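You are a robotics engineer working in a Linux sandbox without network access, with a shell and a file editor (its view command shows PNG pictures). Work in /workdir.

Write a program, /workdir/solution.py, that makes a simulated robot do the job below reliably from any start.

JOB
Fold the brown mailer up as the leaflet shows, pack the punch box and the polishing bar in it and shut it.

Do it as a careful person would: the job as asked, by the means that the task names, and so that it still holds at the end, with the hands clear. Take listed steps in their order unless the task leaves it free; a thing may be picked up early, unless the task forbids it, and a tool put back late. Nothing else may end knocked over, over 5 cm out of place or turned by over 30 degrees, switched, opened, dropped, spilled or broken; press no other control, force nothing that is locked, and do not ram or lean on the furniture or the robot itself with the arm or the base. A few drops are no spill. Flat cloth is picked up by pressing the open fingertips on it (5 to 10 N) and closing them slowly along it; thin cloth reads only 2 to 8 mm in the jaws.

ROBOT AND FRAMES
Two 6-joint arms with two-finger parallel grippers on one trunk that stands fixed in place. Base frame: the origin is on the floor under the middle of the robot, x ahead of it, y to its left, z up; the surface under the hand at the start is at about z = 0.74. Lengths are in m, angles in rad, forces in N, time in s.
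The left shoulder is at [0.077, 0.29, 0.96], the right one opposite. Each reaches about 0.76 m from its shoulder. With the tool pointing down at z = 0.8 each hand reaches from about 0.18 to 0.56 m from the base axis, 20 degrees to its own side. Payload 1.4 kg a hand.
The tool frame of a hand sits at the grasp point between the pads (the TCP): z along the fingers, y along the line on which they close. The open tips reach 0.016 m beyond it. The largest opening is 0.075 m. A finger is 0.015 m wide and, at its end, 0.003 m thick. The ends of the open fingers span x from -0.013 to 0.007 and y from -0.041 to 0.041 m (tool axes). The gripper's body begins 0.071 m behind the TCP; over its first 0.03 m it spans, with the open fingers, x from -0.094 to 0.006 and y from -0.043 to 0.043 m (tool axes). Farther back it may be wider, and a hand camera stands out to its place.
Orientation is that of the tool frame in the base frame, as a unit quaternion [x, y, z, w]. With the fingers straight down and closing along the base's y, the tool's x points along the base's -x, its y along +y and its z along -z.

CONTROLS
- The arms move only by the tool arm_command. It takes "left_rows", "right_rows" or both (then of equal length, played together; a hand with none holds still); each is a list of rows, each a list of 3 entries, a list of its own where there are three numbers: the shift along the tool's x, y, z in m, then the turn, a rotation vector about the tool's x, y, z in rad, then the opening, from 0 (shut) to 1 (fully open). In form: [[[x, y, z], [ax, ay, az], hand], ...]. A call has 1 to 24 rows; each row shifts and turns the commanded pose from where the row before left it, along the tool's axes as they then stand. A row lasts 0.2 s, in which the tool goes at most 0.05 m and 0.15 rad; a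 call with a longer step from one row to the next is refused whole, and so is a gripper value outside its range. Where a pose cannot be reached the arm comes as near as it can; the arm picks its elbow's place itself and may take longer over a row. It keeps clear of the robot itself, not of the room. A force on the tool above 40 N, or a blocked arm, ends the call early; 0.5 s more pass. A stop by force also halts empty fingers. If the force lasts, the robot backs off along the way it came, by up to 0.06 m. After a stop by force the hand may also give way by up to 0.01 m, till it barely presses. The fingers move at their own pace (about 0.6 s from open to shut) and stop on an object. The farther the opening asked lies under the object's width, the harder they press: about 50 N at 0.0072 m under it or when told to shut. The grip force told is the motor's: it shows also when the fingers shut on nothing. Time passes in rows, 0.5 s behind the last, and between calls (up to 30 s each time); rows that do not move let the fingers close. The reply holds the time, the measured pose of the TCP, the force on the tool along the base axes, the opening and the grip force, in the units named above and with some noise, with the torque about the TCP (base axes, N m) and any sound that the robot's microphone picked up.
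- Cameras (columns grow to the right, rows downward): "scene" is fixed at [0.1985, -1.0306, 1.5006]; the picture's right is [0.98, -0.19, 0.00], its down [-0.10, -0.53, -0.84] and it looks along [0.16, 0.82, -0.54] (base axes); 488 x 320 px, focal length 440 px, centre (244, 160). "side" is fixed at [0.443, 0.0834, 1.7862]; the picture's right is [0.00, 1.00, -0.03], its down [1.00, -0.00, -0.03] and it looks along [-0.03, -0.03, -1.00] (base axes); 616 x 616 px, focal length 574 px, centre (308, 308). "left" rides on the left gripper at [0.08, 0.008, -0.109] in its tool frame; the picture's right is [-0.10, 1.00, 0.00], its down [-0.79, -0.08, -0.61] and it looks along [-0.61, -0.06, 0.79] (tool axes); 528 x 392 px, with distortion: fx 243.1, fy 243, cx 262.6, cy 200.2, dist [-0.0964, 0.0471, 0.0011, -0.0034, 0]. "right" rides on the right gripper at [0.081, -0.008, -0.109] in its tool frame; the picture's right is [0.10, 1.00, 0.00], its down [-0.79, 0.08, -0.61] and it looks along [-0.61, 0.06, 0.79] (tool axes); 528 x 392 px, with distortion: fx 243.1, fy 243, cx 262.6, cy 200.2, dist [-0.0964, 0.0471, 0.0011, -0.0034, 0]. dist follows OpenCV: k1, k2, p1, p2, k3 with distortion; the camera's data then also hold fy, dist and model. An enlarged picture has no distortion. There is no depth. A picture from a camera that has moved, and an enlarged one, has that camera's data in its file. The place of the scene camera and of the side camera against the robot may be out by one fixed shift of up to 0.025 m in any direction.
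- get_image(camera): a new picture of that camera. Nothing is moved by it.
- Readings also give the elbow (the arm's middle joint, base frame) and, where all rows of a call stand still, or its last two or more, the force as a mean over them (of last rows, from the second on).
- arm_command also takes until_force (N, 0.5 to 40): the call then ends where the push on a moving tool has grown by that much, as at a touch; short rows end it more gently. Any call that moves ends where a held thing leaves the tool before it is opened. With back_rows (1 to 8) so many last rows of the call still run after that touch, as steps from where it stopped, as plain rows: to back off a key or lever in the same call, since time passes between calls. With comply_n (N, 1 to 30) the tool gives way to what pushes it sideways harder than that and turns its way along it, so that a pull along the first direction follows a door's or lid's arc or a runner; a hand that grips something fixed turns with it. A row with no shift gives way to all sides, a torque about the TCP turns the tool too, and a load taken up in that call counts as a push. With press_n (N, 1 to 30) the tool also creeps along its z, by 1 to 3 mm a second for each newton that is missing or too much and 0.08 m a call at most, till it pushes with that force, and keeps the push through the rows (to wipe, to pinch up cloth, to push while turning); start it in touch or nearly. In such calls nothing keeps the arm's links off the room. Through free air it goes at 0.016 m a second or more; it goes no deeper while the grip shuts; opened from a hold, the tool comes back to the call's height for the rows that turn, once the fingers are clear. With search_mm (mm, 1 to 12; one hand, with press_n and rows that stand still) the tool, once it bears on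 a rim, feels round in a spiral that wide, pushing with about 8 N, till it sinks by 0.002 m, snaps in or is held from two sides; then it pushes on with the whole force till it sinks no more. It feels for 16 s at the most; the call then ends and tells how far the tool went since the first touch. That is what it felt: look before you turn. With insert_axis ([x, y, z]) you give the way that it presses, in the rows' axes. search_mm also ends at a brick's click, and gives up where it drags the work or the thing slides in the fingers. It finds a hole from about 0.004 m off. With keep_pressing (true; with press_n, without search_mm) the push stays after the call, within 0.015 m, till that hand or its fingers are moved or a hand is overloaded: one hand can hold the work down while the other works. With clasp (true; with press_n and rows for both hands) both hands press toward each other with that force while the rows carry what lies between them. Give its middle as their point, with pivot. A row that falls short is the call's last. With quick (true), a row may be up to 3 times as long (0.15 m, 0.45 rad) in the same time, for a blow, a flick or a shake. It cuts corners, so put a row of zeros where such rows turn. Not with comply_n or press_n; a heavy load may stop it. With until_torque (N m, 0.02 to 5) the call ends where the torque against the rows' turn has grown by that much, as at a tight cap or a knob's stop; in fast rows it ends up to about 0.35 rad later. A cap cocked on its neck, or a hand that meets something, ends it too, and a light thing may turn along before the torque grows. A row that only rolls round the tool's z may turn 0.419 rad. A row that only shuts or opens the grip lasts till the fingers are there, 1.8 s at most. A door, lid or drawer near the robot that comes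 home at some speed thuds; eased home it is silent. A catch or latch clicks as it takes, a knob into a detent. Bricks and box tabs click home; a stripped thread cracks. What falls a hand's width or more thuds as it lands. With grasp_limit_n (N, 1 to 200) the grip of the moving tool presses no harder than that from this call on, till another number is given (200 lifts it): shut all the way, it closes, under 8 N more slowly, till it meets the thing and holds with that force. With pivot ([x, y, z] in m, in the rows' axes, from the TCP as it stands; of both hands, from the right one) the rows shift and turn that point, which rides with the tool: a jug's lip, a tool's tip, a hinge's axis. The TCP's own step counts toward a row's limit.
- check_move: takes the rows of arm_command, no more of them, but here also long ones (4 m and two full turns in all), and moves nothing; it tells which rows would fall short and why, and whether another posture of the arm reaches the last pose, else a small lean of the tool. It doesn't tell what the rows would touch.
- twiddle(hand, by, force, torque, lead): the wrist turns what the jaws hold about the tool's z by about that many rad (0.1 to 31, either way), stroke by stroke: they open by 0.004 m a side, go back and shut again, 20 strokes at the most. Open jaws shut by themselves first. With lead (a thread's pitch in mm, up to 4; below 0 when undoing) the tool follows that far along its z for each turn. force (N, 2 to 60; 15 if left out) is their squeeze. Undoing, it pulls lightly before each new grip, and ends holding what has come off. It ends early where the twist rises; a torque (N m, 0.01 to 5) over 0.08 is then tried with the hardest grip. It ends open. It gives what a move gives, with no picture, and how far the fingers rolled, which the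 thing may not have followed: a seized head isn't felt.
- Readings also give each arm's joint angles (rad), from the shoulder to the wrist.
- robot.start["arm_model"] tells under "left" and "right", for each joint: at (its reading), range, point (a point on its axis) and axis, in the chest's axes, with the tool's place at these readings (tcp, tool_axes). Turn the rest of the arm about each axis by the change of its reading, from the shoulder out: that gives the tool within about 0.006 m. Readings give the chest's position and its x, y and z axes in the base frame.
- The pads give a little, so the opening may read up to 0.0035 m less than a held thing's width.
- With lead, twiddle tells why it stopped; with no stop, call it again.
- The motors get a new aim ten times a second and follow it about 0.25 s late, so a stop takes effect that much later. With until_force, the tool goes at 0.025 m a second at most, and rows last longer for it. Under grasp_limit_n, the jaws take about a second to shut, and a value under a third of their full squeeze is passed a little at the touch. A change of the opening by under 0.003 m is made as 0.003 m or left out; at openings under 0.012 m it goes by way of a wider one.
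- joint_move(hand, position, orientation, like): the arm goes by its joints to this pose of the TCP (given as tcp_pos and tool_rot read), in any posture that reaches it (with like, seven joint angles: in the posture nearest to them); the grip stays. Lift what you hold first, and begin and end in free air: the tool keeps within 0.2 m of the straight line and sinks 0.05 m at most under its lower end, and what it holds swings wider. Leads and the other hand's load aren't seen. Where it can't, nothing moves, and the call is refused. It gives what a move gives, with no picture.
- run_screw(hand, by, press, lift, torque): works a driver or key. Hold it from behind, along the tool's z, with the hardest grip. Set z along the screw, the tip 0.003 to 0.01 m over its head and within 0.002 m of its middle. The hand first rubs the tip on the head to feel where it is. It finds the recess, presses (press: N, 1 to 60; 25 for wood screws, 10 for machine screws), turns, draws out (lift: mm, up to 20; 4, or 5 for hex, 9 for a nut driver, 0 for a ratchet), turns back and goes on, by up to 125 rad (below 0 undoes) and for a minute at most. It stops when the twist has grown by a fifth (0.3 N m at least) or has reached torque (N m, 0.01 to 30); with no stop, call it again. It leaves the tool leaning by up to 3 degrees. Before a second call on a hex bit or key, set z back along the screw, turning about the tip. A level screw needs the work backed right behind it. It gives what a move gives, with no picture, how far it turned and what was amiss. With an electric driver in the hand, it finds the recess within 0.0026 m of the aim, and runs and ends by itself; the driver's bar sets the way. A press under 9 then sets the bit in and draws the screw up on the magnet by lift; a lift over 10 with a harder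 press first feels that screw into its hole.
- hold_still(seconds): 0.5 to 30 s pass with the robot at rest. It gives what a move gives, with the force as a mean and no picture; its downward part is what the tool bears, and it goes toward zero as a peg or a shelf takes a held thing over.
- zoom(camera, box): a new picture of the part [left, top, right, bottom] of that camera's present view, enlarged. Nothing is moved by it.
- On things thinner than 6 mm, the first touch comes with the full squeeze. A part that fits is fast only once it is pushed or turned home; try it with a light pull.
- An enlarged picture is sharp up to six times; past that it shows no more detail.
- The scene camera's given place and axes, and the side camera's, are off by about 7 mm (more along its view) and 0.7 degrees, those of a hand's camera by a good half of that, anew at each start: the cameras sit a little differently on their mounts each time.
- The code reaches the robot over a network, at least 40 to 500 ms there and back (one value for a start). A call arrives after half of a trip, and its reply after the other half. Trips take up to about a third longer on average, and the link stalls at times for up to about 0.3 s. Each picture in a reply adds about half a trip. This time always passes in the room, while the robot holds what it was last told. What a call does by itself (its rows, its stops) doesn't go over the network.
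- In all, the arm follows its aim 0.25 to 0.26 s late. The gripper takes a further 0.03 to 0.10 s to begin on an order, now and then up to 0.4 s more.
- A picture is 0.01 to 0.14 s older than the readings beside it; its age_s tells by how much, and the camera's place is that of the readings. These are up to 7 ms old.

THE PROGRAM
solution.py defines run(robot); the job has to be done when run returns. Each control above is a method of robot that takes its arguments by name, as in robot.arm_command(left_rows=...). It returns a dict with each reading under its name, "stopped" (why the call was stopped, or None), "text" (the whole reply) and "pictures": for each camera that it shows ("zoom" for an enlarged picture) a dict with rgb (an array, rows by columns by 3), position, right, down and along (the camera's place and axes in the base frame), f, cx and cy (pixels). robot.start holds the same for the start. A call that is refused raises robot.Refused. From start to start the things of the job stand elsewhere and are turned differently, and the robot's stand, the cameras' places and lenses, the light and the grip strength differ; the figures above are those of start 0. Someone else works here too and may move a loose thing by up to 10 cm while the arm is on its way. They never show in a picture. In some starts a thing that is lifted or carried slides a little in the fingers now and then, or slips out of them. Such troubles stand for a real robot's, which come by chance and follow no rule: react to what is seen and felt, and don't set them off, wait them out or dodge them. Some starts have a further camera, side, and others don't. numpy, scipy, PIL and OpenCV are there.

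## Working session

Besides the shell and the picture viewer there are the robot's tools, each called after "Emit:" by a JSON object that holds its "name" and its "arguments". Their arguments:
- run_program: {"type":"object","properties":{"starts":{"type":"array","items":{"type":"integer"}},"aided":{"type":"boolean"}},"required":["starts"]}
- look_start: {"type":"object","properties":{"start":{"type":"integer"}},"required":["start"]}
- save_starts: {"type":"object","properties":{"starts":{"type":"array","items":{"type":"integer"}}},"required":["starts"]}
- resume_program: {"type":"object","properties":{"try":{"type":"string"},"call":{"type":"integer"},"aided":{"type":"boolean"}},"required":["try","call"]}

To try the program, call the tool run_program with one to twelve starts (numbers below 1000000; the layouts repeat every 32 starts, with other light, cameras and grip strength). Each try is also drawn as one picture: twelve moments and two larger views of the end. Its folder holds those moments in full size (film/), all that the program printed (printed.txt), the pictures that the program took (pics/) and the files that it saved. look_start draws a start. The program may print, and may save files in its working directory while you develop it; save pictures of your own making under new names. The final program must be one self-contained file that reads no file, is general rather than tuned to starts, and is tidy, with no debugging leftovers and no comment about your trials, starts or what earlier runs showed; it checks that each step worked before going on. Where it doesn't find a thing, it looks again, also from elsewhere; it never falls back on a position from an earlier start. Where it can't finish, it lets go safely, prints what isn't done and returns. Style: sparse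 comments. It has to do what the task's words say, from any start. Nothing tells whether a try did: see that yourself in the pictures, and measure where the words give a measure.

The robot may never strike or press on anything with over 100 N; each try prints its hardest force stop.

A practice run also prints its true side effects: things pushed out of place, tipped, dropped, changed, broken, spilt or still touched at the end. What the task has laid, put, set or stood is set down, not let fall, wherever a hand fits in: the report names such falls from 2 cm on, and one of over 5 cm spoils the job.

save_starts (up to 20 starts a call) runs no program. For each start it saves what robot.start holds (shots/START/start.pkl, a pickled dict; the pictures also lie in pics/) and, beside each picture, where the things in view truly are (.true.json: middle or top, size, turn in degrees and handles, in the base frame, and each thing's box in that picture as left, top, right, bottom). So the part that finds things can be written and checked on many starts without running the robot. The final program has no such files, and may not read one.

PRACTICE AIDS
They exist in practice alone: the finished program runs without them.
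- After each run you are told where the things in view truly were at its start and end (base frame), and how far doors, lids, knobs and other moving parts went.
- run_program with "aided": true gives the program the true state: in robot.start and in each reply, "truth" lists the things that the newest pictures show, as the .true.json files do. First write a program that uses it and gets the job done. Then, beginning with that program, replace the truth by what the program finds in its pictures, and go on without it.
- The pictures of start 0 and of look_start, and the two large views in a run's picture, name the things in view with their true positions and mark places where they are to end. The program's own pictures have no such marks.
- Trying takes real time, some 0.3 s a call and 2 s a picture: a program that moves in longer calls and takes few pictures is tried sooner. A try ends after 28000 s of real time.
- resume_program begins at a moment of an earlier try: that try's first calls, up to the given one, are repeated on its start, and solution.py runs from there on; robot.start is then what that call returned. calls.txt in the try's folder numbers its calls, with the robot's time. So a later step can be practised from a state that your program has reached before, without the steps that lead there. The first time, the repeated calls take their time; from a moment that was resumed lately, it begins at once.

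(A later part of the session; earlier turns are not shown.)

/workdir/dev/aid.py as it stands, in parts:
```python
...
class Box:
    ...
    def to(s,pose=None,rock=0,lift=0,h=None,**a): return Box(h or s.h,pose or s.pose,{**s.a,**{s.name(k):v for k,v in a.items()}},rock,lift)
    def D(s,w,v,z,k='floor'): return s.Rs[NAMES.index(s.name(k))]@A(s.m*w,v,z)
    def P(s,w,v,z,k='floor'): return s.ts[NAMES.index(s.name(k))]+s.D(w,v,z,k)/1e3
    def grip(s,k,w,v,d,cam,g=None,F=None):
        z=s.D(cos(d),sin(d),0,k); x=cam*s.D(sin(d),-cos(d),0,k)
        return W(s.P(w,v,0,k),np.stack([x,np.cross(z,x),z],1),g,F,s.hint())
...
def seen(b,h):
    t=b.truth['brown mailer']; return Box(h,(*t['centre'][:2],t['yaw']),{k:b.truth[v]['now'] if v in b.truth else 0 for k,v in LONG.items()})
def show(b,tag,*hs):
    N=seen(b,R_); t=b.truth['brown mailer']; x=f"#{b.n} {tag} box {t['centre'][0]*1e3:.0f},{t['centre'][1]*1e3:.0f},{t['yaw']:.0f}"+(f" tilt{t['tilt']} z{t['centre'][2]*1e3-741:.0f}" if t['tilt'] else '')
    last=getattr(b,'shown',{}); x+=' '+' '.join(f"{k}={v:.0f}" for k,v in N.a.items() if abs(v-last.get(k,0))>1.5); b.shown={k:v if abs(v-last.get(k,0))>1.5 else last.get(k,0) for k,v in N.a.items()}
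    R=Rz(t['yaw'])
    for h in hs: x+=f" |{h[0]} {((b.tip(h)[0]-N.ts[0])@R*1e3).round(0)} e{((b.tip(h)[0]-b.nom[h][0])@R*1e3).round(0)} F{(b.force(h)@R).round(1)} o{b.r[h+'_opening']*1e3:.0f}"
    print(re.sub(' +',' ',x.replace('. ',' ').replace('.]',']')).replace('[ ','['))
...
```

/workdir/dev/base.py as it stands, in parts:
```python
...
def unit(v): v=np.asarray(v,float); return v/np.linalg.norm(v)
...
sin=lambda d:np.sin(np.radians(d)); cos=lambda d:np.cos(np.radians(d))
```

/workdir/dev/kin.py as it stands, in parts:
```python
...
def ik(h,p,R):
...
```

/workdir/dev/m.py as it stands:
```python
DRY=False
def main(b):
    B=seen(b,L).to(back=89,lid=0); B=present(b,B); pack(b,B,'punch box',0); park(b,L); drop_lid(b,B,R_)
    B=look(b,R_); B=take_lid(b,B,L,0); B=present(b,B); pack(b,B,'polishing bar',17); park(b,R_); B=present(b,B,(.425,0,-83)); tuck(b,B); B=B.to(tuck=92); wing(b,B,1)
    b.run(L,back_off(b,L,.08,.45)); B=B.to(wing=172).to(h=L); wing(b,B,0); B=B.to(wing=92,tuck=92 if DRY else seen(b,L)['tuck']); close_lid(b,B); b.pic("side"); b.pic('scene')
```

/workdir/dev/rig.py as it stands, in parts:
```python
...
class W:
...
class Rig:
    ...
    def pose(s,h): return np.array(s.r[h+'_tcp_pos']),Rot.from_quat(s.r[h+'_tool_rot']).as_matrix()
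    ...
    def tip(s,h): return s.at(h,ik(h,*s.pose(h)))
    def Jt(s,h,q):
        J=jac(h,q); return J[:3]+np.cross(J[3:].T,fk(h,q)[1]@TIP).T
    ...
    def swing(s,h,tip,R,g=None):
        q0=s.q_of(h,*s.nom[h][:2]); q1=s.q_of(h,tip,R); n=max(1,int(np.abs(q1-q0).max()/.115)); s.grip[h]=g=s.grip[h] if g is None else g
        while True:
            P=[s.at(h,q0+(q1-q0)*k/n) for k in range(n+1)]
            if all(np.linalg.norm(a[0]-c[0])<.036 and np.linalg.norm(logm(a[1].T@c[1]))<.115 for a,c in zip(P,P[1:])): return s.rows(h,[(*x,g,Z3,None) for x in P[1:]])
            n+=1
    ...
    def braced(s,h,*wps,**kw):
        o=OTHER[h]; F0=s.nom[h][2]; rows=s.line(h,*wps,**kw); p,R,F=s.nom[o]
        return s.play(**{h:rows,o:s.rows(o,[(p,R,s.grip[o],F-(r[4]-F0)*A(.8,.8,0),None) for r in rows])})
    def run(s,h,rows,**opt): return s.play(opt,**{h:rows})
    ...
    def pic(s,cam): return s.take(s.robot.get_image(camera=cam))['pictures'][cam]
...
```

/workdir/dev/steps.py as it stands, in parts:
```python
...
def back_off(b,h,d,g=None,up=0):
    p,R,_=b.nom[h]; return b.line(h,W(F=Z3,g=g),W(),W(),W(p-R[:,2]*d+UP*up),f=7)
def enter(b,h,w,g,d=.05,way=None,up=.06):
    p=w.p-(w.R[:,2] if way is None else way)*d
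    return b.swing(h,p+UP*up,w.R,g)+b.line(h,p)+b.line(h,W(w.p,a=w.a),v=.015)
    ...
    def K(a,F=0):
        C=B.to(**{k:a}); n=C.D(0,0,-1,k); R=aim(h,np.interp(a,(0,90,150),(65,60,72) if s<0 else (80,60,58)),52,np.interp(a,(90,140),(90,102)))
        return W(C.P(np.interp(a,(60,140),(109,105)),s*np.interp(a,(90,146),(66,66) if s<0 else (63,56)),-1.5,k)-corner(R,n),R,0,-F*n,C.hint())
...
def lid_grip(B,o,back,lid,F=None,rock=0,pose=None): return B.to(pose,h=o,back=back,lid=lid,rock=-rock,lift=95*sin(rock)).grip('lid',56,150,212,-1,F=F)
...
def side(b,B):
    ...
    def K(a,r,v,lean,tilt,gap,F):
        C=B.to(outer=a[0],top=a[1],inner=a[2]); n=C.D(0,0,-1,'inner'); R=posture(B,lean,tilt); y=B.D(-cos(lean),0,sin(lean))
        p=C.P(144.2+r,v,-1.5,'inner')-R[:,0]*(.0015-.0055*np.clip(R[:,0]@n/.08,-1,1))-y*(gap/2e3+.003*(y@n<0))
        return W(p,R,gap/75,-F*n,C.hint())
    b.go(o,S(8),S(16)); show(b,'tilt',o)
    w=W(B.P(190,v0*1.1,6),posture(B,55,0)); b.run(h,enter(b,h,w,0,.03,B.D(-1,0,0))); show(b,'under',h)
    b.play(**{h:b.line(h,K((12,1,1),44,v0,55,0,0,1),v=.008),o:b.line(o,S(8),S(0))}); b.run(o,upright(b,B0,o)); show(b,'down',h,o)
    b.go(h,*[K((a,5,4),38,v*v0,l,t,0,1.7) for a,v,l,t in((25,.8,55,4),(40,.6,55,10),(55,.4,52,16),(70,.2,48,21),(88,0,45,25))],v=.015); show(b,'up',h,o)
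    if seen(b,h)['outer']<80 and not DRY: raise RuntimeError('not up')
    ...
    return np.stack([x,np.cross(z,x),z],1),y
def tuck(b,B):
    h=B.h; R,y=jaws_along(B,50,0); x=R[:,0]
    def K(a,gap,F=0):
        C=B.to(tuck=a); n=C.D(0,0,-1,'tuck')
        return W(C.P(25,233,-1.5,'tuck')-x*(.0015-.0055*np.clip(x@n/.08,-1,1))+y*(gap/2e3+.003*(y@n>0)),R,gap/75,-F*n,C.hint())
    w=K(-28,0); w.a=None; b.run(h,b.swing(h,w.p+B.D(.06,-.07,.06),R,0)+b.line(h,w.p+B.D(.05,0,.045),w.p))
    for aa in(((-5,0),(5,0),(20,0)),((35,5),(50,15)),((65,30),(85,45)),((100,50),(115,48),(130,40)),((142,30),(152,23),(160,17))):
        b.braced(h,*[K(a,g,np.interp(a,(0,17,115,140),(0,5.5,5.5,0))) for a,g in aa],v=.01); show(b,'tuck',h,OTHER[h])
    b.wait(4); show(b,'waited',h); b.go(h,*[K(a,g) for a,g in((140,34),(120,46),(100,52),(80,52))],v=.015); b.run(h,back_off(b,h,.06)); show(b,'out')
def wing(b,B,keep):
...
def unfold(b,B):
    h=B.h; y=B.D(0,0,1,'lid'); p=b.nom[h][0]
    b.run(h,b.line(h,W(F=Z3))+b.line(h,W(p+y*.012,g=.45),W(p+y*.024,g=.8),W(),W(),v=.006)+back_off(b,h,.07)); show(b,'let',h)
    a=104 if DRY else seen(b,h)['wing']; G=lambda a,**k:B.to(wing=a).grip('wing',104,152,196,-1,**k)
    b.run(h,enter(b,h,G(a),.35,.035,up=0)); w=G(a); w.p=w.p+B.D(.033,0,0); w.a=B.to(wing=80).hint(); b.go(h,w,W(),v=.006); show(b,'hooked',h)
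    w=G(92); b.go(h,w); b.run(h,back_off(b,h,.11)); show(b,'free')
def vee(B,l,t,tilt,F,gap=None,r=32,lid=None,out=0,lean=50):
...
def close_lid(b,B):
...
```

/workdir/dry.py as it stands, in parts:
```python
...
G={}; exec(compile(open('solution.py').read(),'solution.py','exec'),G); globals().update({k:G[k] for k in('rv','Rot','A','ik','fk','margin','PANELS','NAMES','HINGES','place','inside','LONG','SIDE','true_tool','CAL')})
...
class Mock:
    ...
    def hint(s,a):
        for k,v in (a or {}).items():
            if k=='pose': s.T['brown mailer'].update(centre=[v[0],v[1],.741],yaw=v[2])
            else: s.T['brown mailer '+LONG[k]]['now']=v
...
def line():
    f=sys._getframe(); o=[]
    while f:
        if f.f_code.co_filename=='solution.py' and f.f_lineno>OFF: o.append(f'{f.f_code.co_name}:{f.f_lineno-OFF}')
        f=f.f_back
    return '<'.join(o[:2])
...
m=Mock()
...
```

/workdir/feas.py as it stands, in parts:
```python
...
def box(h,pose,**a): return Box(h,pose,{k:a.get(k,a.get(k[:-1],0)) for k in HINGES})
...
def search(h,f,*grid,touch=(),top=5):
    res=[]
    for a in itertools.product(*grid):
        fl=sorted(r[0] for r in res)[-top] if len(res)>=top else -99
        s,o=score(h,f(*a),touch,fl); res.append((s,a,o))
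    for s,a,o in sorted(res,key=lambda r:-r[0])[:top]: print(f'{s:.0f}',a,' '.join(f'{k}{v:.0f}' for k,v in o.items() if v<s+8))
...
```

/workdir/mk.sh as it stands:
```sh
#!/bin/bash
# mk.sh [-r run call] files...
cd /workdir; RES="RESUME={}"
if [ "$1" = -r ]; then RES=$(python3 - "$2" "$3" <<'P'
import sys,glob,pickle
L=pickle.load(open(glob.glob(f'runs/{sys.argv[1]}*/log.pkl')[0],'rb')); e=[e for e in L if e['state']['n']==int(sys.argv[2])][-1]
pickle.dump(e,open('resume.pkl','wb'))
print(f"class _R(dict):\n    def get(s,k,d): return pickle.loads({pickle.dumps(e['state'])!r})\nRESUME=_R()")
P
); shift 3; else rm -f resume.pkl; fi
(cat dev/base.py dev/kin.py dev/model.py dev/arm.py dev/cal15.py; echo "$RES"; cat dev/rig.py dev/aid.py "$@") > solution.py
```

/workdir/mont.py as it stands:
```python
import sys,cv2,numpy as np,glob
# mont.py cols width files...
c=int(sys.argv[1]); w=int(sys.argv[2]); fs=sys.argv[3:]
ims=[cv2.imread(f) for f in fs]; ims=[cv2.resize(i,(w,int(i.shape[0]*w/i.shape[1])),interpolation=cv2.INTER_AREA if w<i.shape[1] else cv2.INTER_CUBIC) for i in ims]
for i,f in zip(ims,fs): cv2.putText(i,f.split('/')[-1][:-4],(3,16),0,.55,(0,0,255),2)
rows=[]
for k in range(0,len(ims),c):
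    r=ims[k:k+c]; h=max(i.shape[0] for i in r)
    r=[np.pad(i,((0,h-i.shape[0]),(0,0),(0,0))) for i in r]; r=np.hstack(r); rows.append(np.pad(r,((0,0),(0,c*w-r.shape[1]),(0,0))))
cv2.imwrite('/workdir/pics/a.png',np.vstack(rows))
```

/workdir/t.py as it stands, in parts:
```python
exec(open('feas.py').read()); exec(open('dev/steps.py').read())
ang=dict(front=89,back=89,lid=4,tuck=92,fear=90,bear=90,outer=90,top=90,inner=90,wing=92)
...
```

```bash
cd /workdir && python3 - <<'E'
s=open('dev/steps.py').read()
s=s.replace("b.run(h,enter(b,h,G(a),.35,.035,up=0));","w=G(a); b.run(h,b.swing(h,w.p-w.R[:,2]*.035+B.D(.09,0,0),w.R,.35)+b.line(h,w.p-w.R[:,2]*.035)+b.line(h,w.p,v=.015));")
s=s.replace("b.run(h,back_off(b,h,.11)); show(b,'free')","b.run(h,back_off(b,h,.035)+b.line(h,b.nom[h][0]+B.D(.13,0,.02))); show(b,'free')")
open('dev/steps.py','w').write(s)
E
./mk.sh -r 052 153 dev/steps.py dev/m.py && python3 dry.py
```

```text
dry ok 67 calls 532 scall 8 pack:144<main:196: l BODY-front 3, l ARM-tuck 2
call 9 pack:145<main:196: l BODY-front 3, l ARM-tuck 2
```

Emit:
{"name": "resume_program", "arguments": {"try": "052_start15", "call": 153, "aided": true}}

```text
start 15: the program ran to its end; ended at 496 s after 57 calls; force stops 0; side effects: mailer lid is still touched; mailer right dust is still touched; picture: runs/053_start15/film.png
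truly, at the start (base frame, m): brown mailer middle [0.432, 0.01, 0.741], turned -82.0 degrees; punch box middle [0.43, 0.319, 0.748], turned -140.0 degrees; brown mailer inside top [0.436, 0.011, 0.743], turned -82.0 degrees; polishing bar middle [0.533, -0.288, 0.748], turned -51.0 degrees; brown mailer left front ear middle [0.343, 0.093, 0.741], turned to -0.0 degrees (shut 90.0, open 0.0); brown mailer left outer wall middle [0.416, 0.117, 0.741], turned to -0.0 degrees (shut 90.0, open 0.0); brown mailer left wall top middle [0.411, 0.149, 0.741], turned to -0.0 degrees (shut 90.0, open 0.0); brown mailer left inner wall middle [0.407, 0.181, 0.741], turned to -0.0 degrees (shut 90.0, open 0.0); brown mailer front wall middle [0.356, -0.001, 0.741], turned to 0.0 degrees (shut 90.0, open 0.0); brown mailer left back ear middle [0.493, 0.116, 0.741], turned to 0.0 degrees (shut 90.0, open 0.0); brown mailer right front ear middle [0.372, -0.096, 0.741], turned to -0.0 degrees (shut 90.0, open 0.0); brown mailer back wall middle [0.509, 0.021, 0.741], turned to -0.0 degrees (shut 90.0, open 0.0); brown mailer right outer wall middle [0.448, -0.097, 0.741], turned to -0.0 degrees (shut 90.0, open 0.0); brown mailer left lid wing middle [0.57, 0.12, 0.741], turned to 0.0 degrees (shut 90.0, open 0.0); brown mailer right wall top middle [0.453, -0.129, 0.741], turned to -0.0 degrees (shut 90.0, open 0.0); brown mailer right back ear middle [0.521, -0.073, 0.741], turned to 0.0 degrees (shut 90.0, open 0.0)
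truly, at the end (base frame, m): brown mailer middle [0.419, -0.001, 0.741], turned -85.0 degrees; punch box middle [0.422, -0.003, 0.751], turned 96.0 degrees; brown mailer inside top [0.423, 0.0, 0.743], turned -85.0 degrees; polishing bar middle [0.424, 0.003, 0.768], turned 93.0 degrees; brown mailer right lid wing middle [0.471, -0.042, 0.846], turned to 172.0 degrees (shut 90.0, open 0.0); brown mailer lid middle [0.47, 0.004, 0.846], turned to -2.2 degrees (shut 90.0, open 0.0); brown mailer right wall top middle [0.425, -0.076, 0.801], turned to 82.6 degrees (shut 90.0, open 0.0); brown mailer right back ear middle [0.453, -0.073, 0.77], turned to 89.4 degrees (shut 90.0, open 0.0); brown mailer right inner wall middle [0.425, -0.072, 0.773], turned to 96.6 degrees (shut 90.0, open 0.0); brown mailer right outer wall middle [0.425, -0.079, 0.771], turned to 89.6 degrees (shut 90.0, open 0.0); brown mailer back wall middle [0.467, 0.003, 0.771], turned to 88.9 degrees (shut 90.0, open 0.0); brown mailer left lid wing middle [0.443, 0.067, 0.847], turned to 94.3 degrees (shut 90.0, open 0.0); brown mailer tuck flap middle [0.471, 0.004, 0.918], turned to 6.4 degrees (shut 90.0, open 0.0); brown mailer left wall top middle [0.412, 0.074, 0.8], turned to 94.1 degrees (shut 90.0, open 0.0); brown mailer left outer wall middle [0.412, 0.078, 0.771], turned to 89.5 degrees (shut 90.0, open 0.0); brown mailer left inner wall middle [0.413, 0.07, 0.771], turned to 85.2 degrees (shut 90.0, open 0.0)
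truly, parts that move: brown mailer left front ear turns from 90 (shut) to 0 (open) degrees: -0 at the start, -0 to 94.8 on the way, 89.4 at the end; brown mailer left outer wall turns from 90 (shut) to 0 (open) degrees: -0 at the start, -0 to 90.4 on the way, 89.5 at the end; brown mailer left wall top turns from 90 (shut) to 0 (open) degrees: -0 at the start, -0 to 98.7 on the way, 94.1 at the end; brown mailer left inner wall turns from 90 (shut) to 0 (open) degrees: -0 at the start, -0 to 110.7 on the way, 85.2 at the end; brown mailer front wall turns from 90 (shut) to 0 (open) degrees: 0 at the start, 0 to 89.6 on the way, 89.6 at the end; brown mailer left back ear turns from 90 (shut) to 0 (open) degrees: 0 at the start, 0 to 91.2 on the way, 89.4 at the end; brown mailer right front ear turns from 90 (shut) to 0 (open) degrees: -0 at the start, -0 to 89.5 on the way, 89.4 at the end; brown mailer back wall turns from 90 (shut) to 0 (open) degrees: -0 at the start, -0 to 91.3 on the way, 88.9 at the end
F[0.5 -0.4 1.1] o43
{'name': 'polishing bar', 'centre': [0.426, 0.038, 0.768], 'size': [0.095, 0.036, 0.017], 'yaw': 68.0, 'tilt': 0, 'foot_top_z': [0.76, 0.777]}
#184 present box 427,1,-83 |l [-58 44 99] e[-2 -1 -3] F[-0 -2.7 -10.2] o2
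#186 tuck box 424,3,-85 tuck=14 wingL=3 |r [26 40 182] e[4 -4 -8] F[-0.8 -4.2 -1.2] o0 |l [-59 47 100] e[-4 2 -3] F[0.5 1.2 -11 ] o2
#187 tuck box 422,3,-87 wingL=5 |r [25 47 179] e[4 7 -1] F[-0.9 -4.1 -4 ] o15 |l [-58 45 100] e[-2 -0 -3] F[-0.4 -0.2 -10.5] o3
#188 tuck box 422,3,-87 tuck=20 |r [26 64 165] e[5 19 4] F[-1.6 -2.3 -6.1] o44 |l [-58 41 99] e[-2 -4 -4] F[-0.2 -2.1 -10.2] o3
#189 tuck box 422,3,-86 back=91 tuck=16 |r [30 75 143] e[9 29 8] F[-2.5 -1.4 -2.9] o40 |l [-57 41 99] e[-2 -5 -3] F[-0.1 -3.5 -10.2] o3
#190 tuck box 422,3,-86 tuck=10 |r [25 67 134] e[4 19 10] F[-1.8 -1.5 -1.9] o17 |l [-57 42 99] e[-2 -4 -3] F[-0.2 -2.5 -10.2] o2
#191 waited box 422,3,-86 |r [25 67 134] e[4 19 11] F[-1.8 -1.5 -1.9] o17
#193 out box 413,0,-87 lid=-2 tuck=6
#195 wing box 415,-1,-86 |r [95 40 86] e[-5 -17 -3] F[-0 0.1 0.1] o0 |l [-59 47 100] e[0 -6 -3] F[0.7 0.9 -10.8] o2
#196 wing box 415,-1,-86 wingR=46 |r [86 38 88] e[-4 -10 -1] F[-2.5 -0.5 -0.2] o15 |l [-57 46 100] e[2 -7 -3] F[1.6 0.2 -10.4] o2
#197 wing box 415,-2,-85 wingL=3 wingR=100 |r [61 42 89] e[-9 -9 0] F[-1.9 1.3 0.3] o45 |l [-57 46 99] e[2 -8 -3] F[2.5 -1.3 -10.5] o2
#198 wing box 416,-2,-85 wingR=148 |r [43 52 90] e[-2 -0 1] F[-1.6 1.6 -0.6] o38 |l [-57 45 99] e[1 -8 -3] F[0.5 -2.3 -10.5] o2
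#199 wing box 417,-2,-84 wingR=172 |r [39 50 88] e[3 -4 -1] F[-2.4 1.9 -0.8] o15 |l [-57 46 99] e[1 -7 -3] F[-0.2 -1.6 -10.8] o2
#200 kept box 417,-3,-84 back=89 wingL=1 |r [39 47 84] e[2 -9 -7] F[-1 -0.2 -7.5] o5
#203 wing box 418,-2,-84 wingL=21 |l [-100 38 90] e[5 -9 1] F[1.3 -1.6 -0.7] o0 |r [41 47 85] e[3 -7 -7] F[-2.2 2.3 -7.9] o5
#204 wing box 418,-2,-84 wingL=58 |l [-88 28 90] e[6 -11 1] F[1.4 -1.4 -0.9] o15 |r [39 46 85] e[1 -8 -6] F[-3.1 1.7 -7.7] o5
#205 wing box 418,-2,-84 wingL=95 |l [-67 35 90] e[8 -10 1] F[1.5 0.9 -0.2] o45 |r [38 46 85] e[0 -9 -6] F[-3.4 -0.2 -7.6] o5
#206 wing box 418,-1,-85 wingL=137 |l [-47 45 91] e[3 -2 2] F[1.4 1.5 -1.7] o38 |r [39 46 84] e[1 -9 -7] F[-1.3 -1.5 -7.5] o5
#207 wing box 419,-1,-85 wingL=163 |l [-42 46 89] e[-1 -4 -0] F[2.7 1.6 -2 ] o15 |r [39 47 85] e[1 -7 -7] F[-0.6 -0.6 -7.6] o5
#208 waited box 419,-1,-85 |l [-41 46 89] e[-1 -4 -0] F[2.8 1.7 -1.9] o15
#210 out box 419,-1,-85 wingL=94
ERR no ik left [0.4966 0.0899 0.9575]
```

```bash
cd /workdir && cut -c1-220 runs/053_start15/printed.txt | head -30
```

```text
#156 present box 418,-37,-70 front=89 back=90 fearL=89 bearL=89 outerL=90 topL=95 innerL=84 fearR=89 bearR=89 outerR=90 topR=83 innerR=96 |r [58 45 101] e[-2 -1 -2] F[0.7 -3.2 -9.9] o2
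punch box 0.3 35 -6
held 0.0369 26.6
#160 over box 418,-37,-70 |l [-2 1 53] e[-9 -3 -10] F[0.3 0 1.3] o36
{'name': 'punch box', 'centre': [0.415, -0.033, 0.797], 'size': [0.105, 0.036, 0.017], 'yaw': 112.0, 'tilt': 14, 'foot_top_z': [0.783, 0.81]}
#161 down box 418,-38,-70 |l [4 5 11] e[-2 -1 2] F[2 0.7 -5.7] o36
#163 out box 417,-38,-70 |l [4 -57 117] e[-2 0 -2] F[-1.4 -0.7 1.6] o43
{'name': 'punch box', 'centre': [0.422, -0.038, 0.751], 'size': [0.105, 0.036, 0.017], 'yaw': 112.0, 'tilt': 0, 'foot_top_z': [0.743, 0.76]}
#168 look box 440,0,-90 lid=10
#169 lid box 441,0,-90 |l [-56 38 101] e[-0 -1 -1] F[1.1 0.7 -1.5] o2
#173 present box 421,36,-109 lid=1 |l [-57 45 100] e[3 1 -2] F[-0.6 -2.8 -10.5] o2
polishing bar 0.3 35 6
held 0.0369 26.1
#177 over box 420,36,-110 wingR=20 |r [-4 0 59] e[3 -1 -4] F[-1 0.3 -0.2] o36
{'name': 'polishing bar', 'centre': [0.419, 0.036, 0.802], 'size': [0.095, 0.036, 0.017], 'yaw': 68.0, 'tilt': 18, 'foot_top_z': [0.788, 0.817]}
#178 down box 420,36,-110 |r [-8 3 28] e[-1 -0 3] F[-1.7 0.5 -5 ] o36
#180 out box 420,36,-110 |r [-6 -61 117] e[-0 0 -1] F[0.5 -0.4 1.1] o43
{'name': 'polishing bar', 'centre': [0.426, 0.038, 0.768], 'size': [0.095, 0.036, 0.017], 'yaw': 68.0, 'tilt': 0, 'foot_top_z': [0.76, 0.777]}
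#184 present box 427,1,-83 |l [-58 44 99] e[-2 -1 -3] F[-0 -2.7 -10.2] o2
#186 tuck box 424,3,-85 tuck=14 wingL=3 |r [26 40 182] e[4 -4 -8] F[-0.8 -4.2 -1.2] o0 |l [-59 47 100] e[-4 2 -3] F[0.5 1.2 -11 ] o2
#187 tuck box 422,3,-87 wingL=5 |r [25 47 179] e[4 7 -1] F[-0.9 -4.1 -4 ] o15 |l [-58 45 100] e[-2 -0 -3] F[-0.4 -0.2 -10.5] o3
#188 tuck box 422,3,-87 tuck=20 |r [26 64 165] e[5 19 4] F[-1.6 -2.3 -6.1] o44 |l [-58 41 99] e[-2 -4 -4] F[-0.2 -2.1 -10.2] o3
#189 tuck box 422,3,-86 back=91 tuck=16 |r [30 75 143] e[9 29 8] F[-2.5 -1.4 -2.9] o40 |l [-57 41 99] e[-2 -5 -3] F[-0.1 -3.5 -10.2] o3
#190 tuck box 422,3,-86 tuck=10 |r [25 67 134] e[4 19 10] F[-1.8 -1.5 -1.9] o17 |l [-57 42 99] e[-2 -4 -3] F[-0.2 -2.5 -10.2] o2
#191 waited box 422,3,-86 |r [25 67 134] e[4 19 11] F[-1.8 -1.5 -1.9] o17
#193 out box 413,0,-87 lid=-2 tuck=6
#195 wing box 415,-1,-86 |r [95 40 86] e[-5 -17 -3] F[-0 0.1 0.1] o0 |l [-59 47 100] e[0 -6 -3] F[0.7 0.9 -10.8] o2
#196 wing box 415,-1,-86 wingR=46 |r [86 38 88] e[-4 -10 -1] F[-2.5 -0.5 -0.2] o15 |l [-57 46 100] e[2 -7 -3] F[1.6 0.2 -10.4] o2
#197 wing box 415,-2,-85 wingL=3 wingR=100 |r [61 42 89] e[-9 -9 0] F[-1.9 1.3 0.3] o45 |l [-57 46 99] e[2 -8 -3] F[2.5 -1.3 -10.5] o2
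#198 wing box 416,-2,-85 wingR=148 |r [43 52 90] e[-2 -0 1] F[-1.6 1.6 -0.6] o38 |l [-57 45 99] e[1 -8 -3] F[0.5 -2.3 -10.5] o2
```

View /workdir/runs/053_start15/film.png

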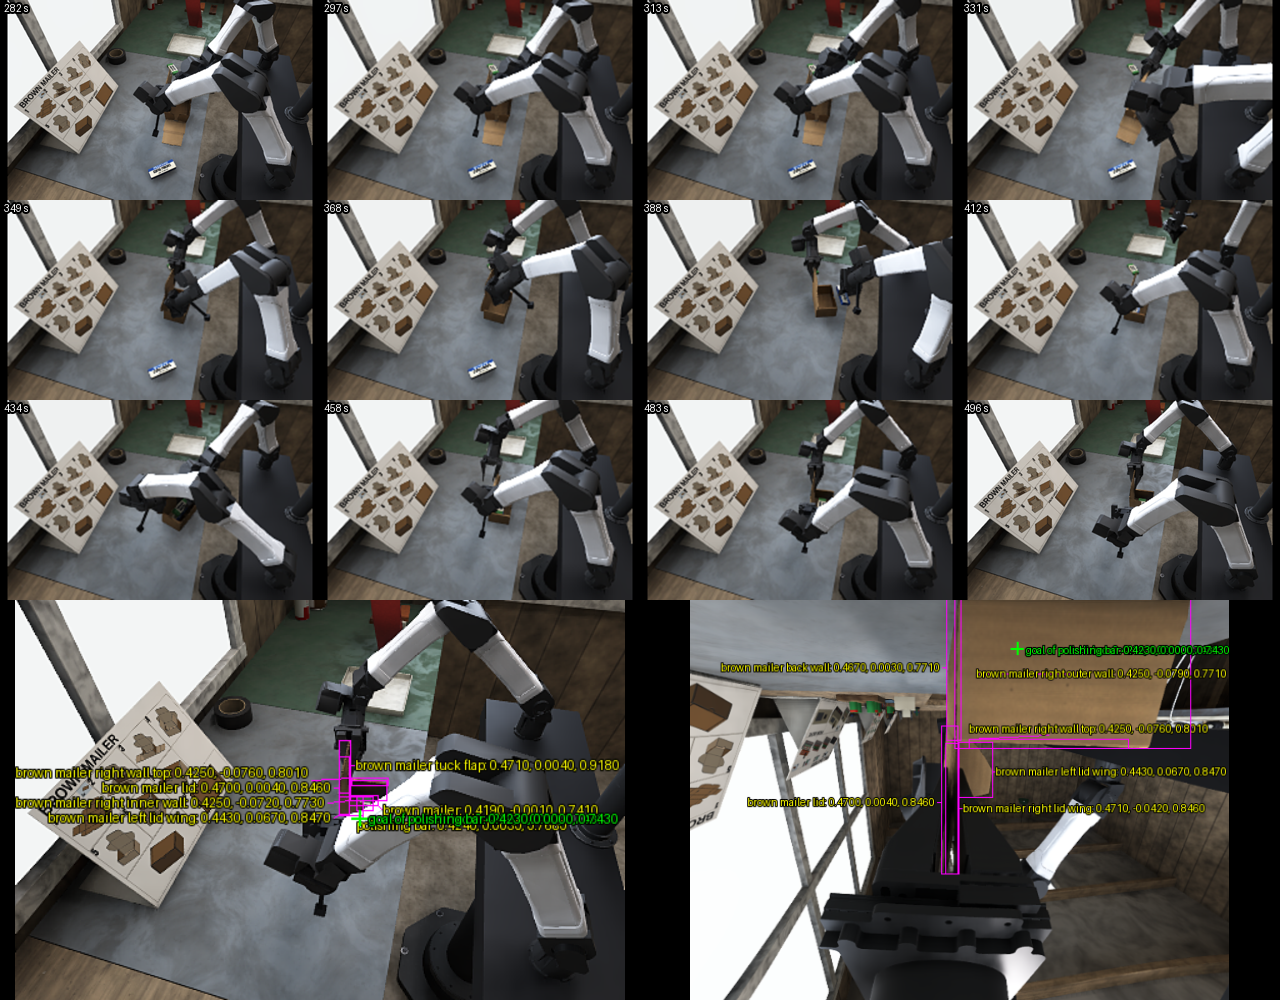

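```bash
cd /workdir
python3 - <<'E'
s=open('dev/steps.py').read()
s=s.replace('''def tuck(b,B):''','''def sweep(b,h,K,stages,F,most,tag):
    """Pushes a flap round its crease; the push follows what the flap turns out to need."""
    for aa in stages:
        for _ in range(3):
            b.braced(h,*[K(*a,F) for a in aa],v=.01); show(b,f'{tag} {F:.1f}',h,OTHER[h]); p,R,f=b.nom[h]
            if np.linalg.norm(f)<1: break
            d=unit(f); J=b.Jt(h,ik(h,*b.pose(h))); lag=(p-b.tip(h)[0])@d; F=np.clip(F+.8*lag/(d@(J/KP)@J.T@d),.5,most); aa=aa[-1:]
            if lag<.005: break
def tuck(b,B):''')
s=s.replace('''        return W(C.P(25,233,-1.5,'tuck')-x*(.0015-.0055*np.clip(x@n/.08,-1,1))+y*(gap/2e3+.003*(y@n>0)),R,gap/75,-F*n,C.hint())''','''        return W(C.P(25,np.interp(a,(80,140),(238,233)),-1.5,'tuck')-x*(.0015-.0055*np.clip(x@n/.08,-1,1))+y*(gap/2e3+.003*(y@n>0)),R,gap/75,-F*n*np.interp(a,(0,17,115,140),(0,1,1,0)),C.hint())''')
s=s.replace('''    for aa in(((-5,0),(5,0),(20,0)),((35,5),(50,15)),((65,30),(85,45)),((100,50),(115,48),(130,40)),((142,30),(152,23),(160,17))):
        b.braced(h,*[K(a,g,np.interp(a,(0,17,115,140),(0,5.5,5.5,0))) for a,g in aa],v=.01); show(b,'tuck',h,OTHER[h])
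''','''    sweep(b,h,K,(((-5,0),(5,0),(20,0),(30,0)),((40,5),(50,15)),((60,25),(70,35)),((80,42),(90,48)),((100,50),(115,48)),((130,40),(142,30),(152,23),(160,17))),5.8,9,'tuck')
''')
s=s.replace('''        return W(p,R,gap/75,-F*n,C.hint())
    w=K(-22,0); w.a=None; b.run(h,enter(b,h,w,0,.04,B.D(-1,0,.3)))
    for aa in(((0,0),(10,0),(20,0)),((35,5),(50,15)),((65,30),(85,45)),((100,50),(115,46),(130,38)),((142,28),(152,21),(162,15))):
        b.braced(h,*[K(a,g,np.interp(a,(0,17,115,140),(0,3.8,3.8,0))) for a,g in aa],v=.01); show(b,'wing',h,OTHER[h])
''','''        return W(p,R,gap/75,-F*n*np.interp(a,(0,17,115,140),(0,1,1,0)),C.hint())
    w=K(-22,0); w.a=None; b.run(h,enter(b,h,w,0,.04,B.D(-1,0,.3)))
    sweep(b,h,K,(((0,0),(10,0),(20,0),(35,5)),((50,15),(65,30)),((85,45),(100,50)),((115,46),(130,38),(142,28),(152,21),(162,15))),3.4,6,'wing')
''')
open('dev/steps.py','w').write(s)
open('dev/m.py','w').write('''DRY=False
def main(b):
    B=seen(b,R_).to(back=89,lid=0); tuck(b,B); B=B.to(tuck=92); wing(b,B,1)
    b.run(L,back_off(b,L,.08,.45)); B=seen(b,R_).to(back=89,lid=0,tuck=92,wing=172).to(h=L); wing(b,B,0); B=B.to(wing=92,tuck=92 if DRY else seen(b,L)['tuck']); close_lid(b,B); b.pic("side"); b.pic('scene')
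''')
E
./mk.sh -r 053 184 dev/steps.py dev/m.py && python3 dry.py
```

```text
dry ok 38 calls 533 s
```

Emit:
{"name": "resume_program", "arguments": {"try": "053_start15", "call": 184, "aided": true}}

```text
start 15: the program ran to its end; ended at 535 s after 43 calls; force stops 0; side effects: none; picture: runs/054_start15/film.png
truly, at the start (base frame, m): brown mailer middle [0.432, 0.01, 0.741], turned -82.0 degrees; punch box middle [0.43, 0.319, 0.748], turned -140.0 degrees; brown mailer inside top [0.436, 0.011, 0.743], turned -82.0 degrees; polishing bar middle [0.533, -0.288, 0.748], turned -51.0 degrees; brown mailer left front ear middle [0.343, 0.093, 0.741], turned to -0.0 degrees (shut 90.0, open 0.0); brown mailer left outer wall middle [0.416, 0.117, 0.741], turned to -0.0 degrees (shut 90.0, open 0.0); brown mailer left wall top middle [0.411, 0.149, 0.741], turned to -0.0 degrees (shut 90.0, open 0.0); brown mailer left inner wall middle [0.407, 0.181, 0.741], turned to -0.0 degrees (shut 90.0, open 0.0); brown mailer front wall middle [0.356, -0.001, 0.741], turned to 0.0 degrees (shut 90.0, open 0.0); brown mailer left back ear middle [0.493, 0.116, 0.741], turned to 0.0 degrees (shut 90.0, open 0.0); brown mailer right front ear middle [0.372, -0.096, 0.741], turned to -0.0 degrees (shut 90.0, open 0.0); brown mailer back wall middle [0.509, 0.021, 0.741], turned to -0.0 degrees (shut 90.0, open 0.0); brown mailer right outer wall middle [0.448, -0.097, 0.741], turned to -0.0 degrees (shut 90.0, open 0.0); brown mailer left lid wing middle [0.57, 0.12, 0.741], turned to 0.0 degrees (shut 90.0, open 0.0); brown mailer right wall top middle [0.453, -0.129, 0.741], turned to -0.0 degrees (shut 90.0, open 0.0); brown mailer right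 back ear middle [0.521, -0.073, 0.741], turned to 0.0 degrees (shut 90.0, open 0.0)
truly, at the end (base frame, m): brown mailer middle [0.373, -0.019, 0.741], turned -75.0 degrees; brown mailer inside top [0.377, -0.018, 0.743], turned -75.0 degrees; polishing bar middle [0.382, -0.014, 0.768], turned 103.0 degrees; brown mailer left lid wing middle [0.37, 0.055, 0.84], turned to 75.4 degrees (shut 90.0, open 0.0); brown mailer tuck flap middle [0.374, -0.019, 0.885], turned to 88.0 degrees (shut 90.0, open 0.0); brown mailer lid middle [0.409, -0.01, 0.845], turned to 12.0 degrees (shut 90.0, open 0.0); brown mailer left wall top middle [0.354, 0.053, 0.8], turned to 94.6 degrees (shut 90.0, open 0.0); brown mailer left inner wall middle [0.355, 0.05, 0.771], turned to 84.7 degrees (shut 90.0, open 0.0); brown mailer left outer wall middle [0.353, 0.056, 0.771], turned to 89.6 degrees (shut 90.0, open 0.0); brown mailer left front ear middle [0.328, 0.046, 0.769], turned to 89.4 degrees (shut 90.0, open 0.0); brown mailer back wall middle [0.419, -0.007, 0.771], turned to 90.8 degrees (shut 90.0, open 0.0); brown mailer right lid wing middle [0.406, -0.08, 0.84], turned to 88.7 degrees (shut 90.0, open 0.0); brown mailer front wall middle [0.327, -0.032, 0.771], turned to 89.7 degrees (shut 90.0, open 0.0); brown mailer right wall top middle [0.393, -0.092, 0.801], turned to 82.6 degrees (shut 90.0, open 0.0); brown mailer right outer wall middle [0.394, -0.095, 0.771], turned to 89.6 degrees (shut 90.0, open 0.0); brown mailer right inner wall middle [0.392, -0.088, 0.773], turned to 96.7 degrees (shut 90.0, open 0.0)
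truly, parts that move: brown mailer left front ear turns from 90 (shut) to 0 (open) degrees: -0 at the start, -0 to 89.4 on the way, 89.4 at the end; brown mailer left outer wall turns from 90 (shut) to 0 (open) degrees: -0 at the start, -0 to 89.6 on the way, 89.6 at the end; brown mailer left wall top turns from 90 (shut) to 0 (open) degrees: -0 at the start, -0 to 95.9 on the way, 94.6 at the end; brown mailer left inner wall turns from 90 (shut) to 0 (open) degrees: -0 at the start, -0 to 85.2 on the way, 84.7 at the end; brown mailer front wall turns from 90 (shut) to 0 (open) degrees: 0 at the start, 0 to 89.7 on the way, 89.7 at the end; brown mailer left back ear turns from 90 (shut) to 0 (open) degrees: 0 at the start, 0 to 0 on the way, 0 at the end; brown mailer right front ear turns from 90 (shut) to 0 (open) degrees: -0 at the start, -0 to -0 on the way, -0 at the end; brown mailer back wall turns from 90 (shut) to 0 (open) degrees: -0 at the start, -0 to 91.3 on the way, 90.8 at the end
 -10 -15] F[-0.8 0.8 -4.8] o48 |l [-58 44 98] e[-1 -4 -4] F[-0.5 -2.5 -9.8] o2
#190 tuck 3.6 box 421,1,-85 tuck=122 |r [26 39 136] e[5 -5 -6] F[-1.5 2.4 -3.3] o48 |l [-57 44 98] e[-1 -4 -4] F[-0.2 -3.3 -10.1] o2
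#191 tuck 2.8 box 422,0,-84 tuck=152 wingL=2 |r [20 43 132] e[0 -4 8] F[-1.8 1.9 -2.8] o18 |l [-58 45 98] e[-1 -3 -4] F[-0.4 -2.4 -10.2] o2
#192 waited box 422,0,-84 |r [20 43 132] e[-0 -4 8] F[-1.8 1.9 -2.7] o18
#194 out box 422,0,-84 tuck=88
#196 wing 3.4 box 423,0,-84 wingR=42 |r [94 29 87] e[-4 -9 -2] F[-1.8 -0.4 -0.5] o6 |l [-58 46 99] e[-1 -2 -4] F[1.2 -0.3 -10.3] o2
#197 wing 1.8 box 422,0,-84 lid=-2 wingR=59 |r [83 41 90] e[-2 2 1] F[-1.7 -0.8 -0.2] o30 |l [-57 45 99] e[-1 -3 -4] F[0.9 -1.8 -10.3] o2
#198 wing 1.7 box 422,0,-84 wingR=99 |r [64 45 88] e[0 3 -1] F[-2.4 0.6 -0.2] o50 |l [-57 44 98] e[-1 -4 -4] F[1.1 -2.5 -10.4] o2
#199 wing 1.7 box 423,-1,-83 wingR=160 |r [42 44 85] e[4 -3 -4] F[-2.3 1.2 -0.6] o15 |l [-58 45 98] e[-2 -3 -4] F[-0.1 -2.4 -10.5] o2
#200 kept box 423,0,-84 wingR=172 |r [43 44 83] e[3 -4 -8] F[-1 -0.6 -6.5] o5
#203 wing 3.4 box 423,0,-84 wingL=43 |l [-94 30 90] e[5 -5 1] F[0.6 -2.3 -0.9] o6 |r [42 45 83] e[3 -4 -8] F[-2.1 0.9 -6.7] o5
#204 wing 2.4 box 423,0,-84 wingL=73 |l [-81 29 89] e[4 -6 -0] F[1.7 0 -0.7] o30 |r [42 45 83] e[3 -4 -8] F[-2.3 -0.3 -6.7] o5
#205 wing 1.1 box 423,1,-84 wingL=102 |l [-63 40 89] e[-0 1 -0] F[2 0.3 -0.9] o50 |r [43 44 83] e[3 -4 -8] F[-1.3 -1.6 -6.7] o5
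#206 wing 1.0 box 424,1,-85 wingL=158 |l [-41 41 84] e[-3 -3 -4] F[2.3 0.9 -0.8] o16 |r [43 44 83] e[3 -4 -8] F[-0.9 -0.8 -6.6] o5
#207 waited box 424,1,-85 |l [-41 41 85] e[-3 -3 -4] F[2.1 0.9 -0.5] o16
#209 out box 424,1,-85 wingL=76
#211 vee box 424,1,-85 tuck=117 |l [-20 38 136] e[-0 2 -2] F[-0.1 -0.6 -1.8] o35
#212 let box 425,2,-86 wingR=116 |r [107 29 115] e[-0 2 2] F[0.1 0.4 -0 ] o60
#215 hooked box 439,-4,-74 lid=6 tuck=114 wingR=89 |r [77 -13 106] e[-0 0 1] F[0.3 0.7 -0.1] o26
#217 free box 439,-4,-74 
#218 vee box 439,-4,-74 lid=24 tuck=122 |l [-24 5 122] e[2 3 -1] F[-0.4 -0.8 -3.4] o31
#219 vee box 436,-4,-72 tuck=131 |l [-25 1 115] e[3 13 6] F[-0 -1.9 -4.3] o31
#220 vee box 436,-4,-72 tilt1 z1 tuck=140 |l [-24 -0 111] e[7 22 19] F[1.1 -2 -6.5] o32
#221 in box 408,-11,-85 tuck=142 |l [-26 10 91] e[4 13 13] F[0.6 -0.8 -5.9] o38
#222 let go box 376,-16,-77 lid=15 tuck=88 |l [-40 5 72] e[-9 1 -12] F[-1 -2 -0.7] o75
#224 down box 376,-16,-76 lid=20 |l [-38 6 55] e[-7 4 -1] F[4.3 0.5 -10.6] o75
#225 free box 373,-19,-75 lid=12
```

```bash
cd /workdir && cut -c1-220 runs/054_start15/printed.txt | head -6; ls runs/054_start15/film; python3 mont.py 3 420 runs/054_start15/film/*{06,07,08,09,10,11}*
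```

```text
#186 tuck 5.8 box 421,1,-85 front=90 back=90 tuck=15 fearL=89 bearL=89 outerL=90 topL=94 innerL=85 wingL=3 fearR=89 bearR=89 outerR=90 topR=83 innerR=96 wingR=21 |r [24 39 188] e[3 0 -4] F[-0.6 -4.9 -2.5] o0 |l [-60 48 9
#187 tuck 5.6 box 420,2,-86 tuck=24 |r [24 43 182] e[3 6 -1] F[-0.8 -3.9 -4.1] o15 |l [-59 46 98] e[-3 -2 -4] F[-0.2 0.2 -10.4] o2
#188 tuck 6.0 box 420,2,-87 tuck=58 wingL=5 |r [23 43 171] e[3 4 -1] F[-1 -2.2 -6 ] o35 |l [-58 44 98] e[-1 -3 -4] F[-0.6 -1 -10 ] o3
#189 tuck 6.0 box 419,2,-87 tuck=109 |r [27 35 143] e[7 -10 -15] F[-0.8 0.8 -4.8] o48 |l [-58 44 98] e[-1 -4 -4] F[-0.5 -2.5 -9.8] o2
#190 tuck 3.6 box 421,1,-85 tuck=122 |r [26 39 136] e[5 -5 -6] F[-1.5 2.4 -3.3] o48 |l [-57 44 98] e[-1 -4 -4] F[-0.2 -3.3 -10.1] o2
#191 tuck 2.8 box 422,0,-84 tuck=152 wingL=2 |r [20 43 132] e[0 -4 8] F[-1.8 1.9 -2.8] o18 |l [-58 45 98] e[-1 -3 -4] F[-0.4 -2.4 -10.2] o2
00_365s.png
01_388s.png
02_388s.png
03_412s.png
04_434s.png
05_458s.png
06_458s.png
07_483s.png
08_511s.png
09_534s.png
10_534s.png
11_535s.png
```

View /workdir/runs/054_start15/film.png

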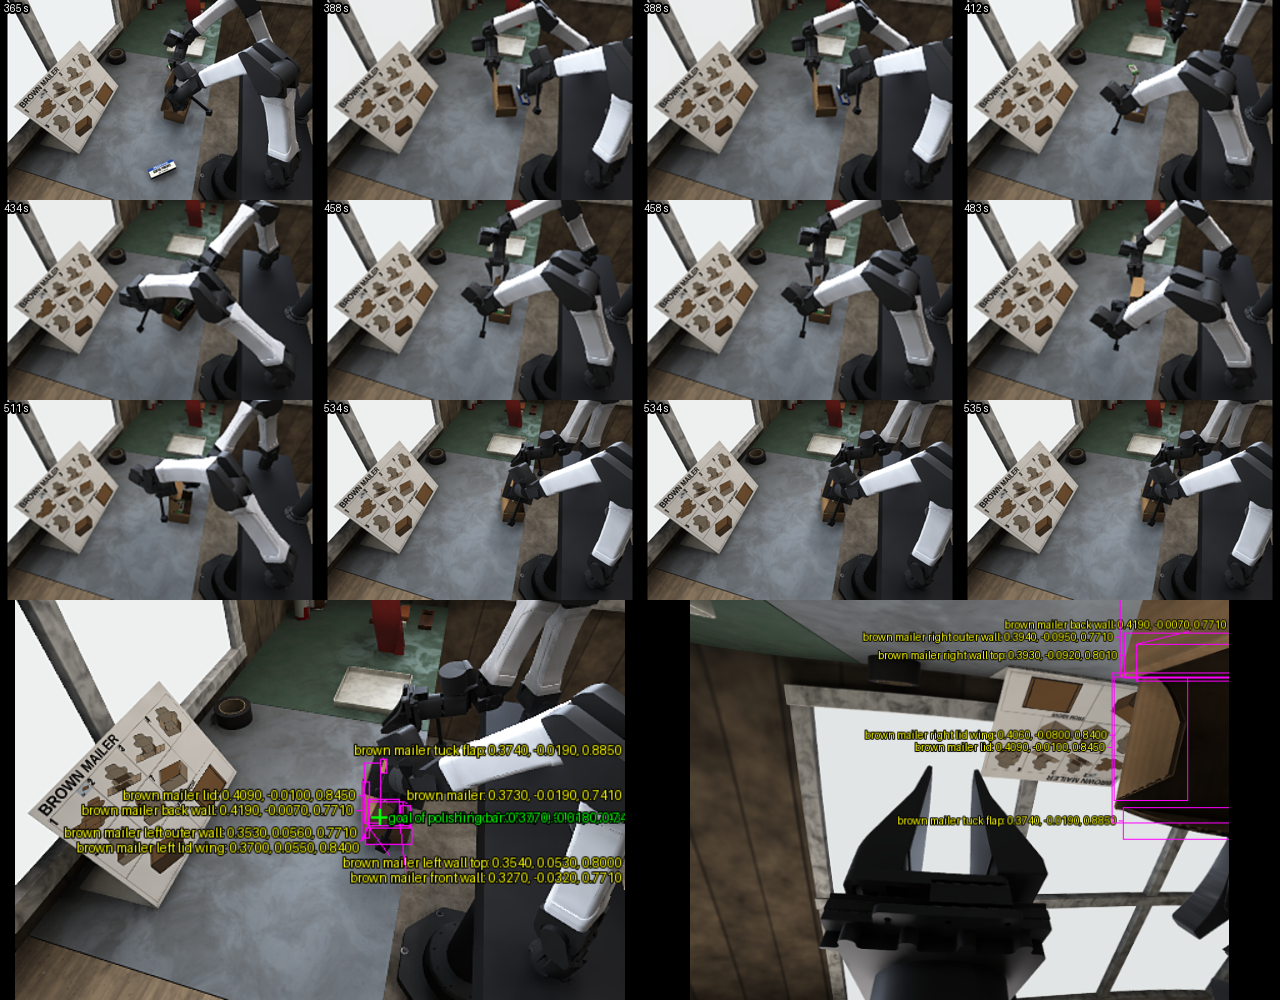

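```bash
cd /workdir
cat > t.py <<'E'
exec(open('feas.py').read()); exec(open('dev/steps.py').read())
ang=dict(front=89,back=89,lid=0,tuck=88,fear=90,bear=90,outer=90,top=90,inner=90,wingR=92,wingL=0)
def wk(B,a,gap):
    y=B.D(0,0,1,'lid'); z=B.D(-sin(72),-cos(72),0,'lid'); x=B.D(cos(72),-sin(72),0,'lid'); R=np.stack([x,np.cross(z,x),z],1)
    C=B.to(wing=a); n=C.D(0,0,-1,'wing')
    p=C.P(np.interp(a,(90,160),(103,99)),140,-1.5,'wing')-x*(.0015-.0055*np.clip(x@n/.08,-1,1))-y*(gap/2e3+.003*(y@n<0))
    return W(p,R,gap/75)
def f(turn,w,v,d,cam,t):
    B=box(R_,(.43,0,-90+turn),**ang); BL=B.to(h=L); G=B.grip('tuck',w,v,d,cam,.3); G2=B.to(tuck=t).grip('tuck',w,v,d,cam,0)
    pre=W(G.p-G.R[:,2]*.06,G.R,.3); hl=lid_grip(B,L,89,0); hl.g=0
    return [(B,pre,hl),(B,G,hl)]+[(BL.to(wing=a,tuck=t).to(h=R_),G2,wk(BL,a,g)) for a,g in((0,0),(65,30),(100,50),(160,15))]
search(R_,f,(-5,0,7),(-10,5,20),(215,225),(-110,-125,-140,-155),(-1,1),(88,60),touch=('tuck',),top=16)
E
python3 t.py
```

```text
0 (7, -10, 215, -155, 1, 88) J1 f-wingR0 tuck5 wingR0 f-lid0
0 (7, -10, 215, -155, 1, 60) J1 f-wingR0 tuck5 wingR0 f-lid0
0 (7, 5, 215, -155, 1, 88) J1 f-wingR0 wingR8 f-lid0
0 (7, 5, 215, -155, 1, 60) J1 f-wingR0 wingR8 f-lid0
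0 (7, 20, 215, -155, 1, 88) J1 f-lid0 f-wingR0
0 (7, 20, 215, -155, 1, 60) J1 f-lid0 f-wingR0
-1 (7, 20, 225, -155, 1, 88) J-1 f-wingR0
-1 (7, 20, 225, -155, 1, 60) J-1 f-wingR0
-1 (7, 5, 225, -155, 1, 88) J-1 f-wingR0 f-lid5
-1 (7, 5, 225, -155, 1, 60) J-1 f-wingR0 f-lid5
-1 (7, -10, 225, -155, 1, 88) J-1 f-wingR0 wingR1 f-lid0
-1 (7, -10, 225, -155, 1, 60) J-1 f-wingR0 wingR1 f-lid0
-5 (-5, -10, 215, -110, -1, 88) J-5 plate-4
-5 (-5, -10, 215, -110, -1, 60) J-5 plate-4
-5 (0, -10, 215, -155, 1, 88) J-5 f-wingR0 wingR0 f-lid0
-5 (0, -10, 215, -155, 1, 60) J-5 f-wingR0 wingR0 f-lid0
```

```bash
cd /workdir && python3 - <<'E'
s=open('t.py').read()
s=s[:s.index('def f(')]+'''def f(turn,w,v,d,cam,t):
    B=box(R_,(.44,0,-90+turn),**ang); BL=B.to(h=L); G2=B.to(tuck=t).grip('tuck',w,v,d,cam,0)
    off=51*sin(88-t); g=(off+24)/75; G=W(G2.p+B.to(tuck=t).D(0,0,off/2e3,'tuck'),G2.R,g)
    pre=W(G.p-G.R[:,2]*.05,G.R,g); hl=lid_grip(B,L,89,0); hl.g=0
    return [(B,pre,hl),(B,G,hl)]+[(BL.to(wing=a,tuck=t).to(h=R_),G2,wk(BL,a,g)) for a,g in((0,0),(65,30),(100,50),(160,15))]
search(R_,f,(-7,0,7),(0,15,30),(218,),(-100,-115,-130,-145),(-1,1),(65,50),touch=('tuck',),top=16)
'''
open('t.py','w').write(s)
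E
python3 t.py
```

```text
42 (-7, 15, 218, -115, -1, 50) J42 hands46
40 (0, 15, 218, -115, -1, 50) J40 hands46
39 (7, 15, 218, -115, -1, 50) J39 hands46
39 (-7, 30, 218, -115, -1, 50) J39 f-wingR39
38 (0, 30, 218, -115, -1, 50) J38 f-wingR39
37 (0, 30, 218, -100, -1, 65) J37 hands41
37 (7, 30, 218, -115, -1, 50) J37 f-wingR39
37 (-7, 0, 218, -115, -1, 50) hands37
37 (0, 0, 218, -115, -1, 50) J43 hands37
37 (7, 0, 218, -115, -1, 50) J41 hands37
36 (-7, 30, 218, -100, -1, 65) J36 hands41
36 (0, 15, 218, -100, -1, 65) J40 hands36
35 (-7, 15, 218, -100, -1, 65) J35 hands36
35 (7, 15, 218, -100, -1, 65) J35 hands36
34 (7, 0, 218, -130, -1, 50) J34
33 (-7, 0, 218, -115, -1, 65) J33
```

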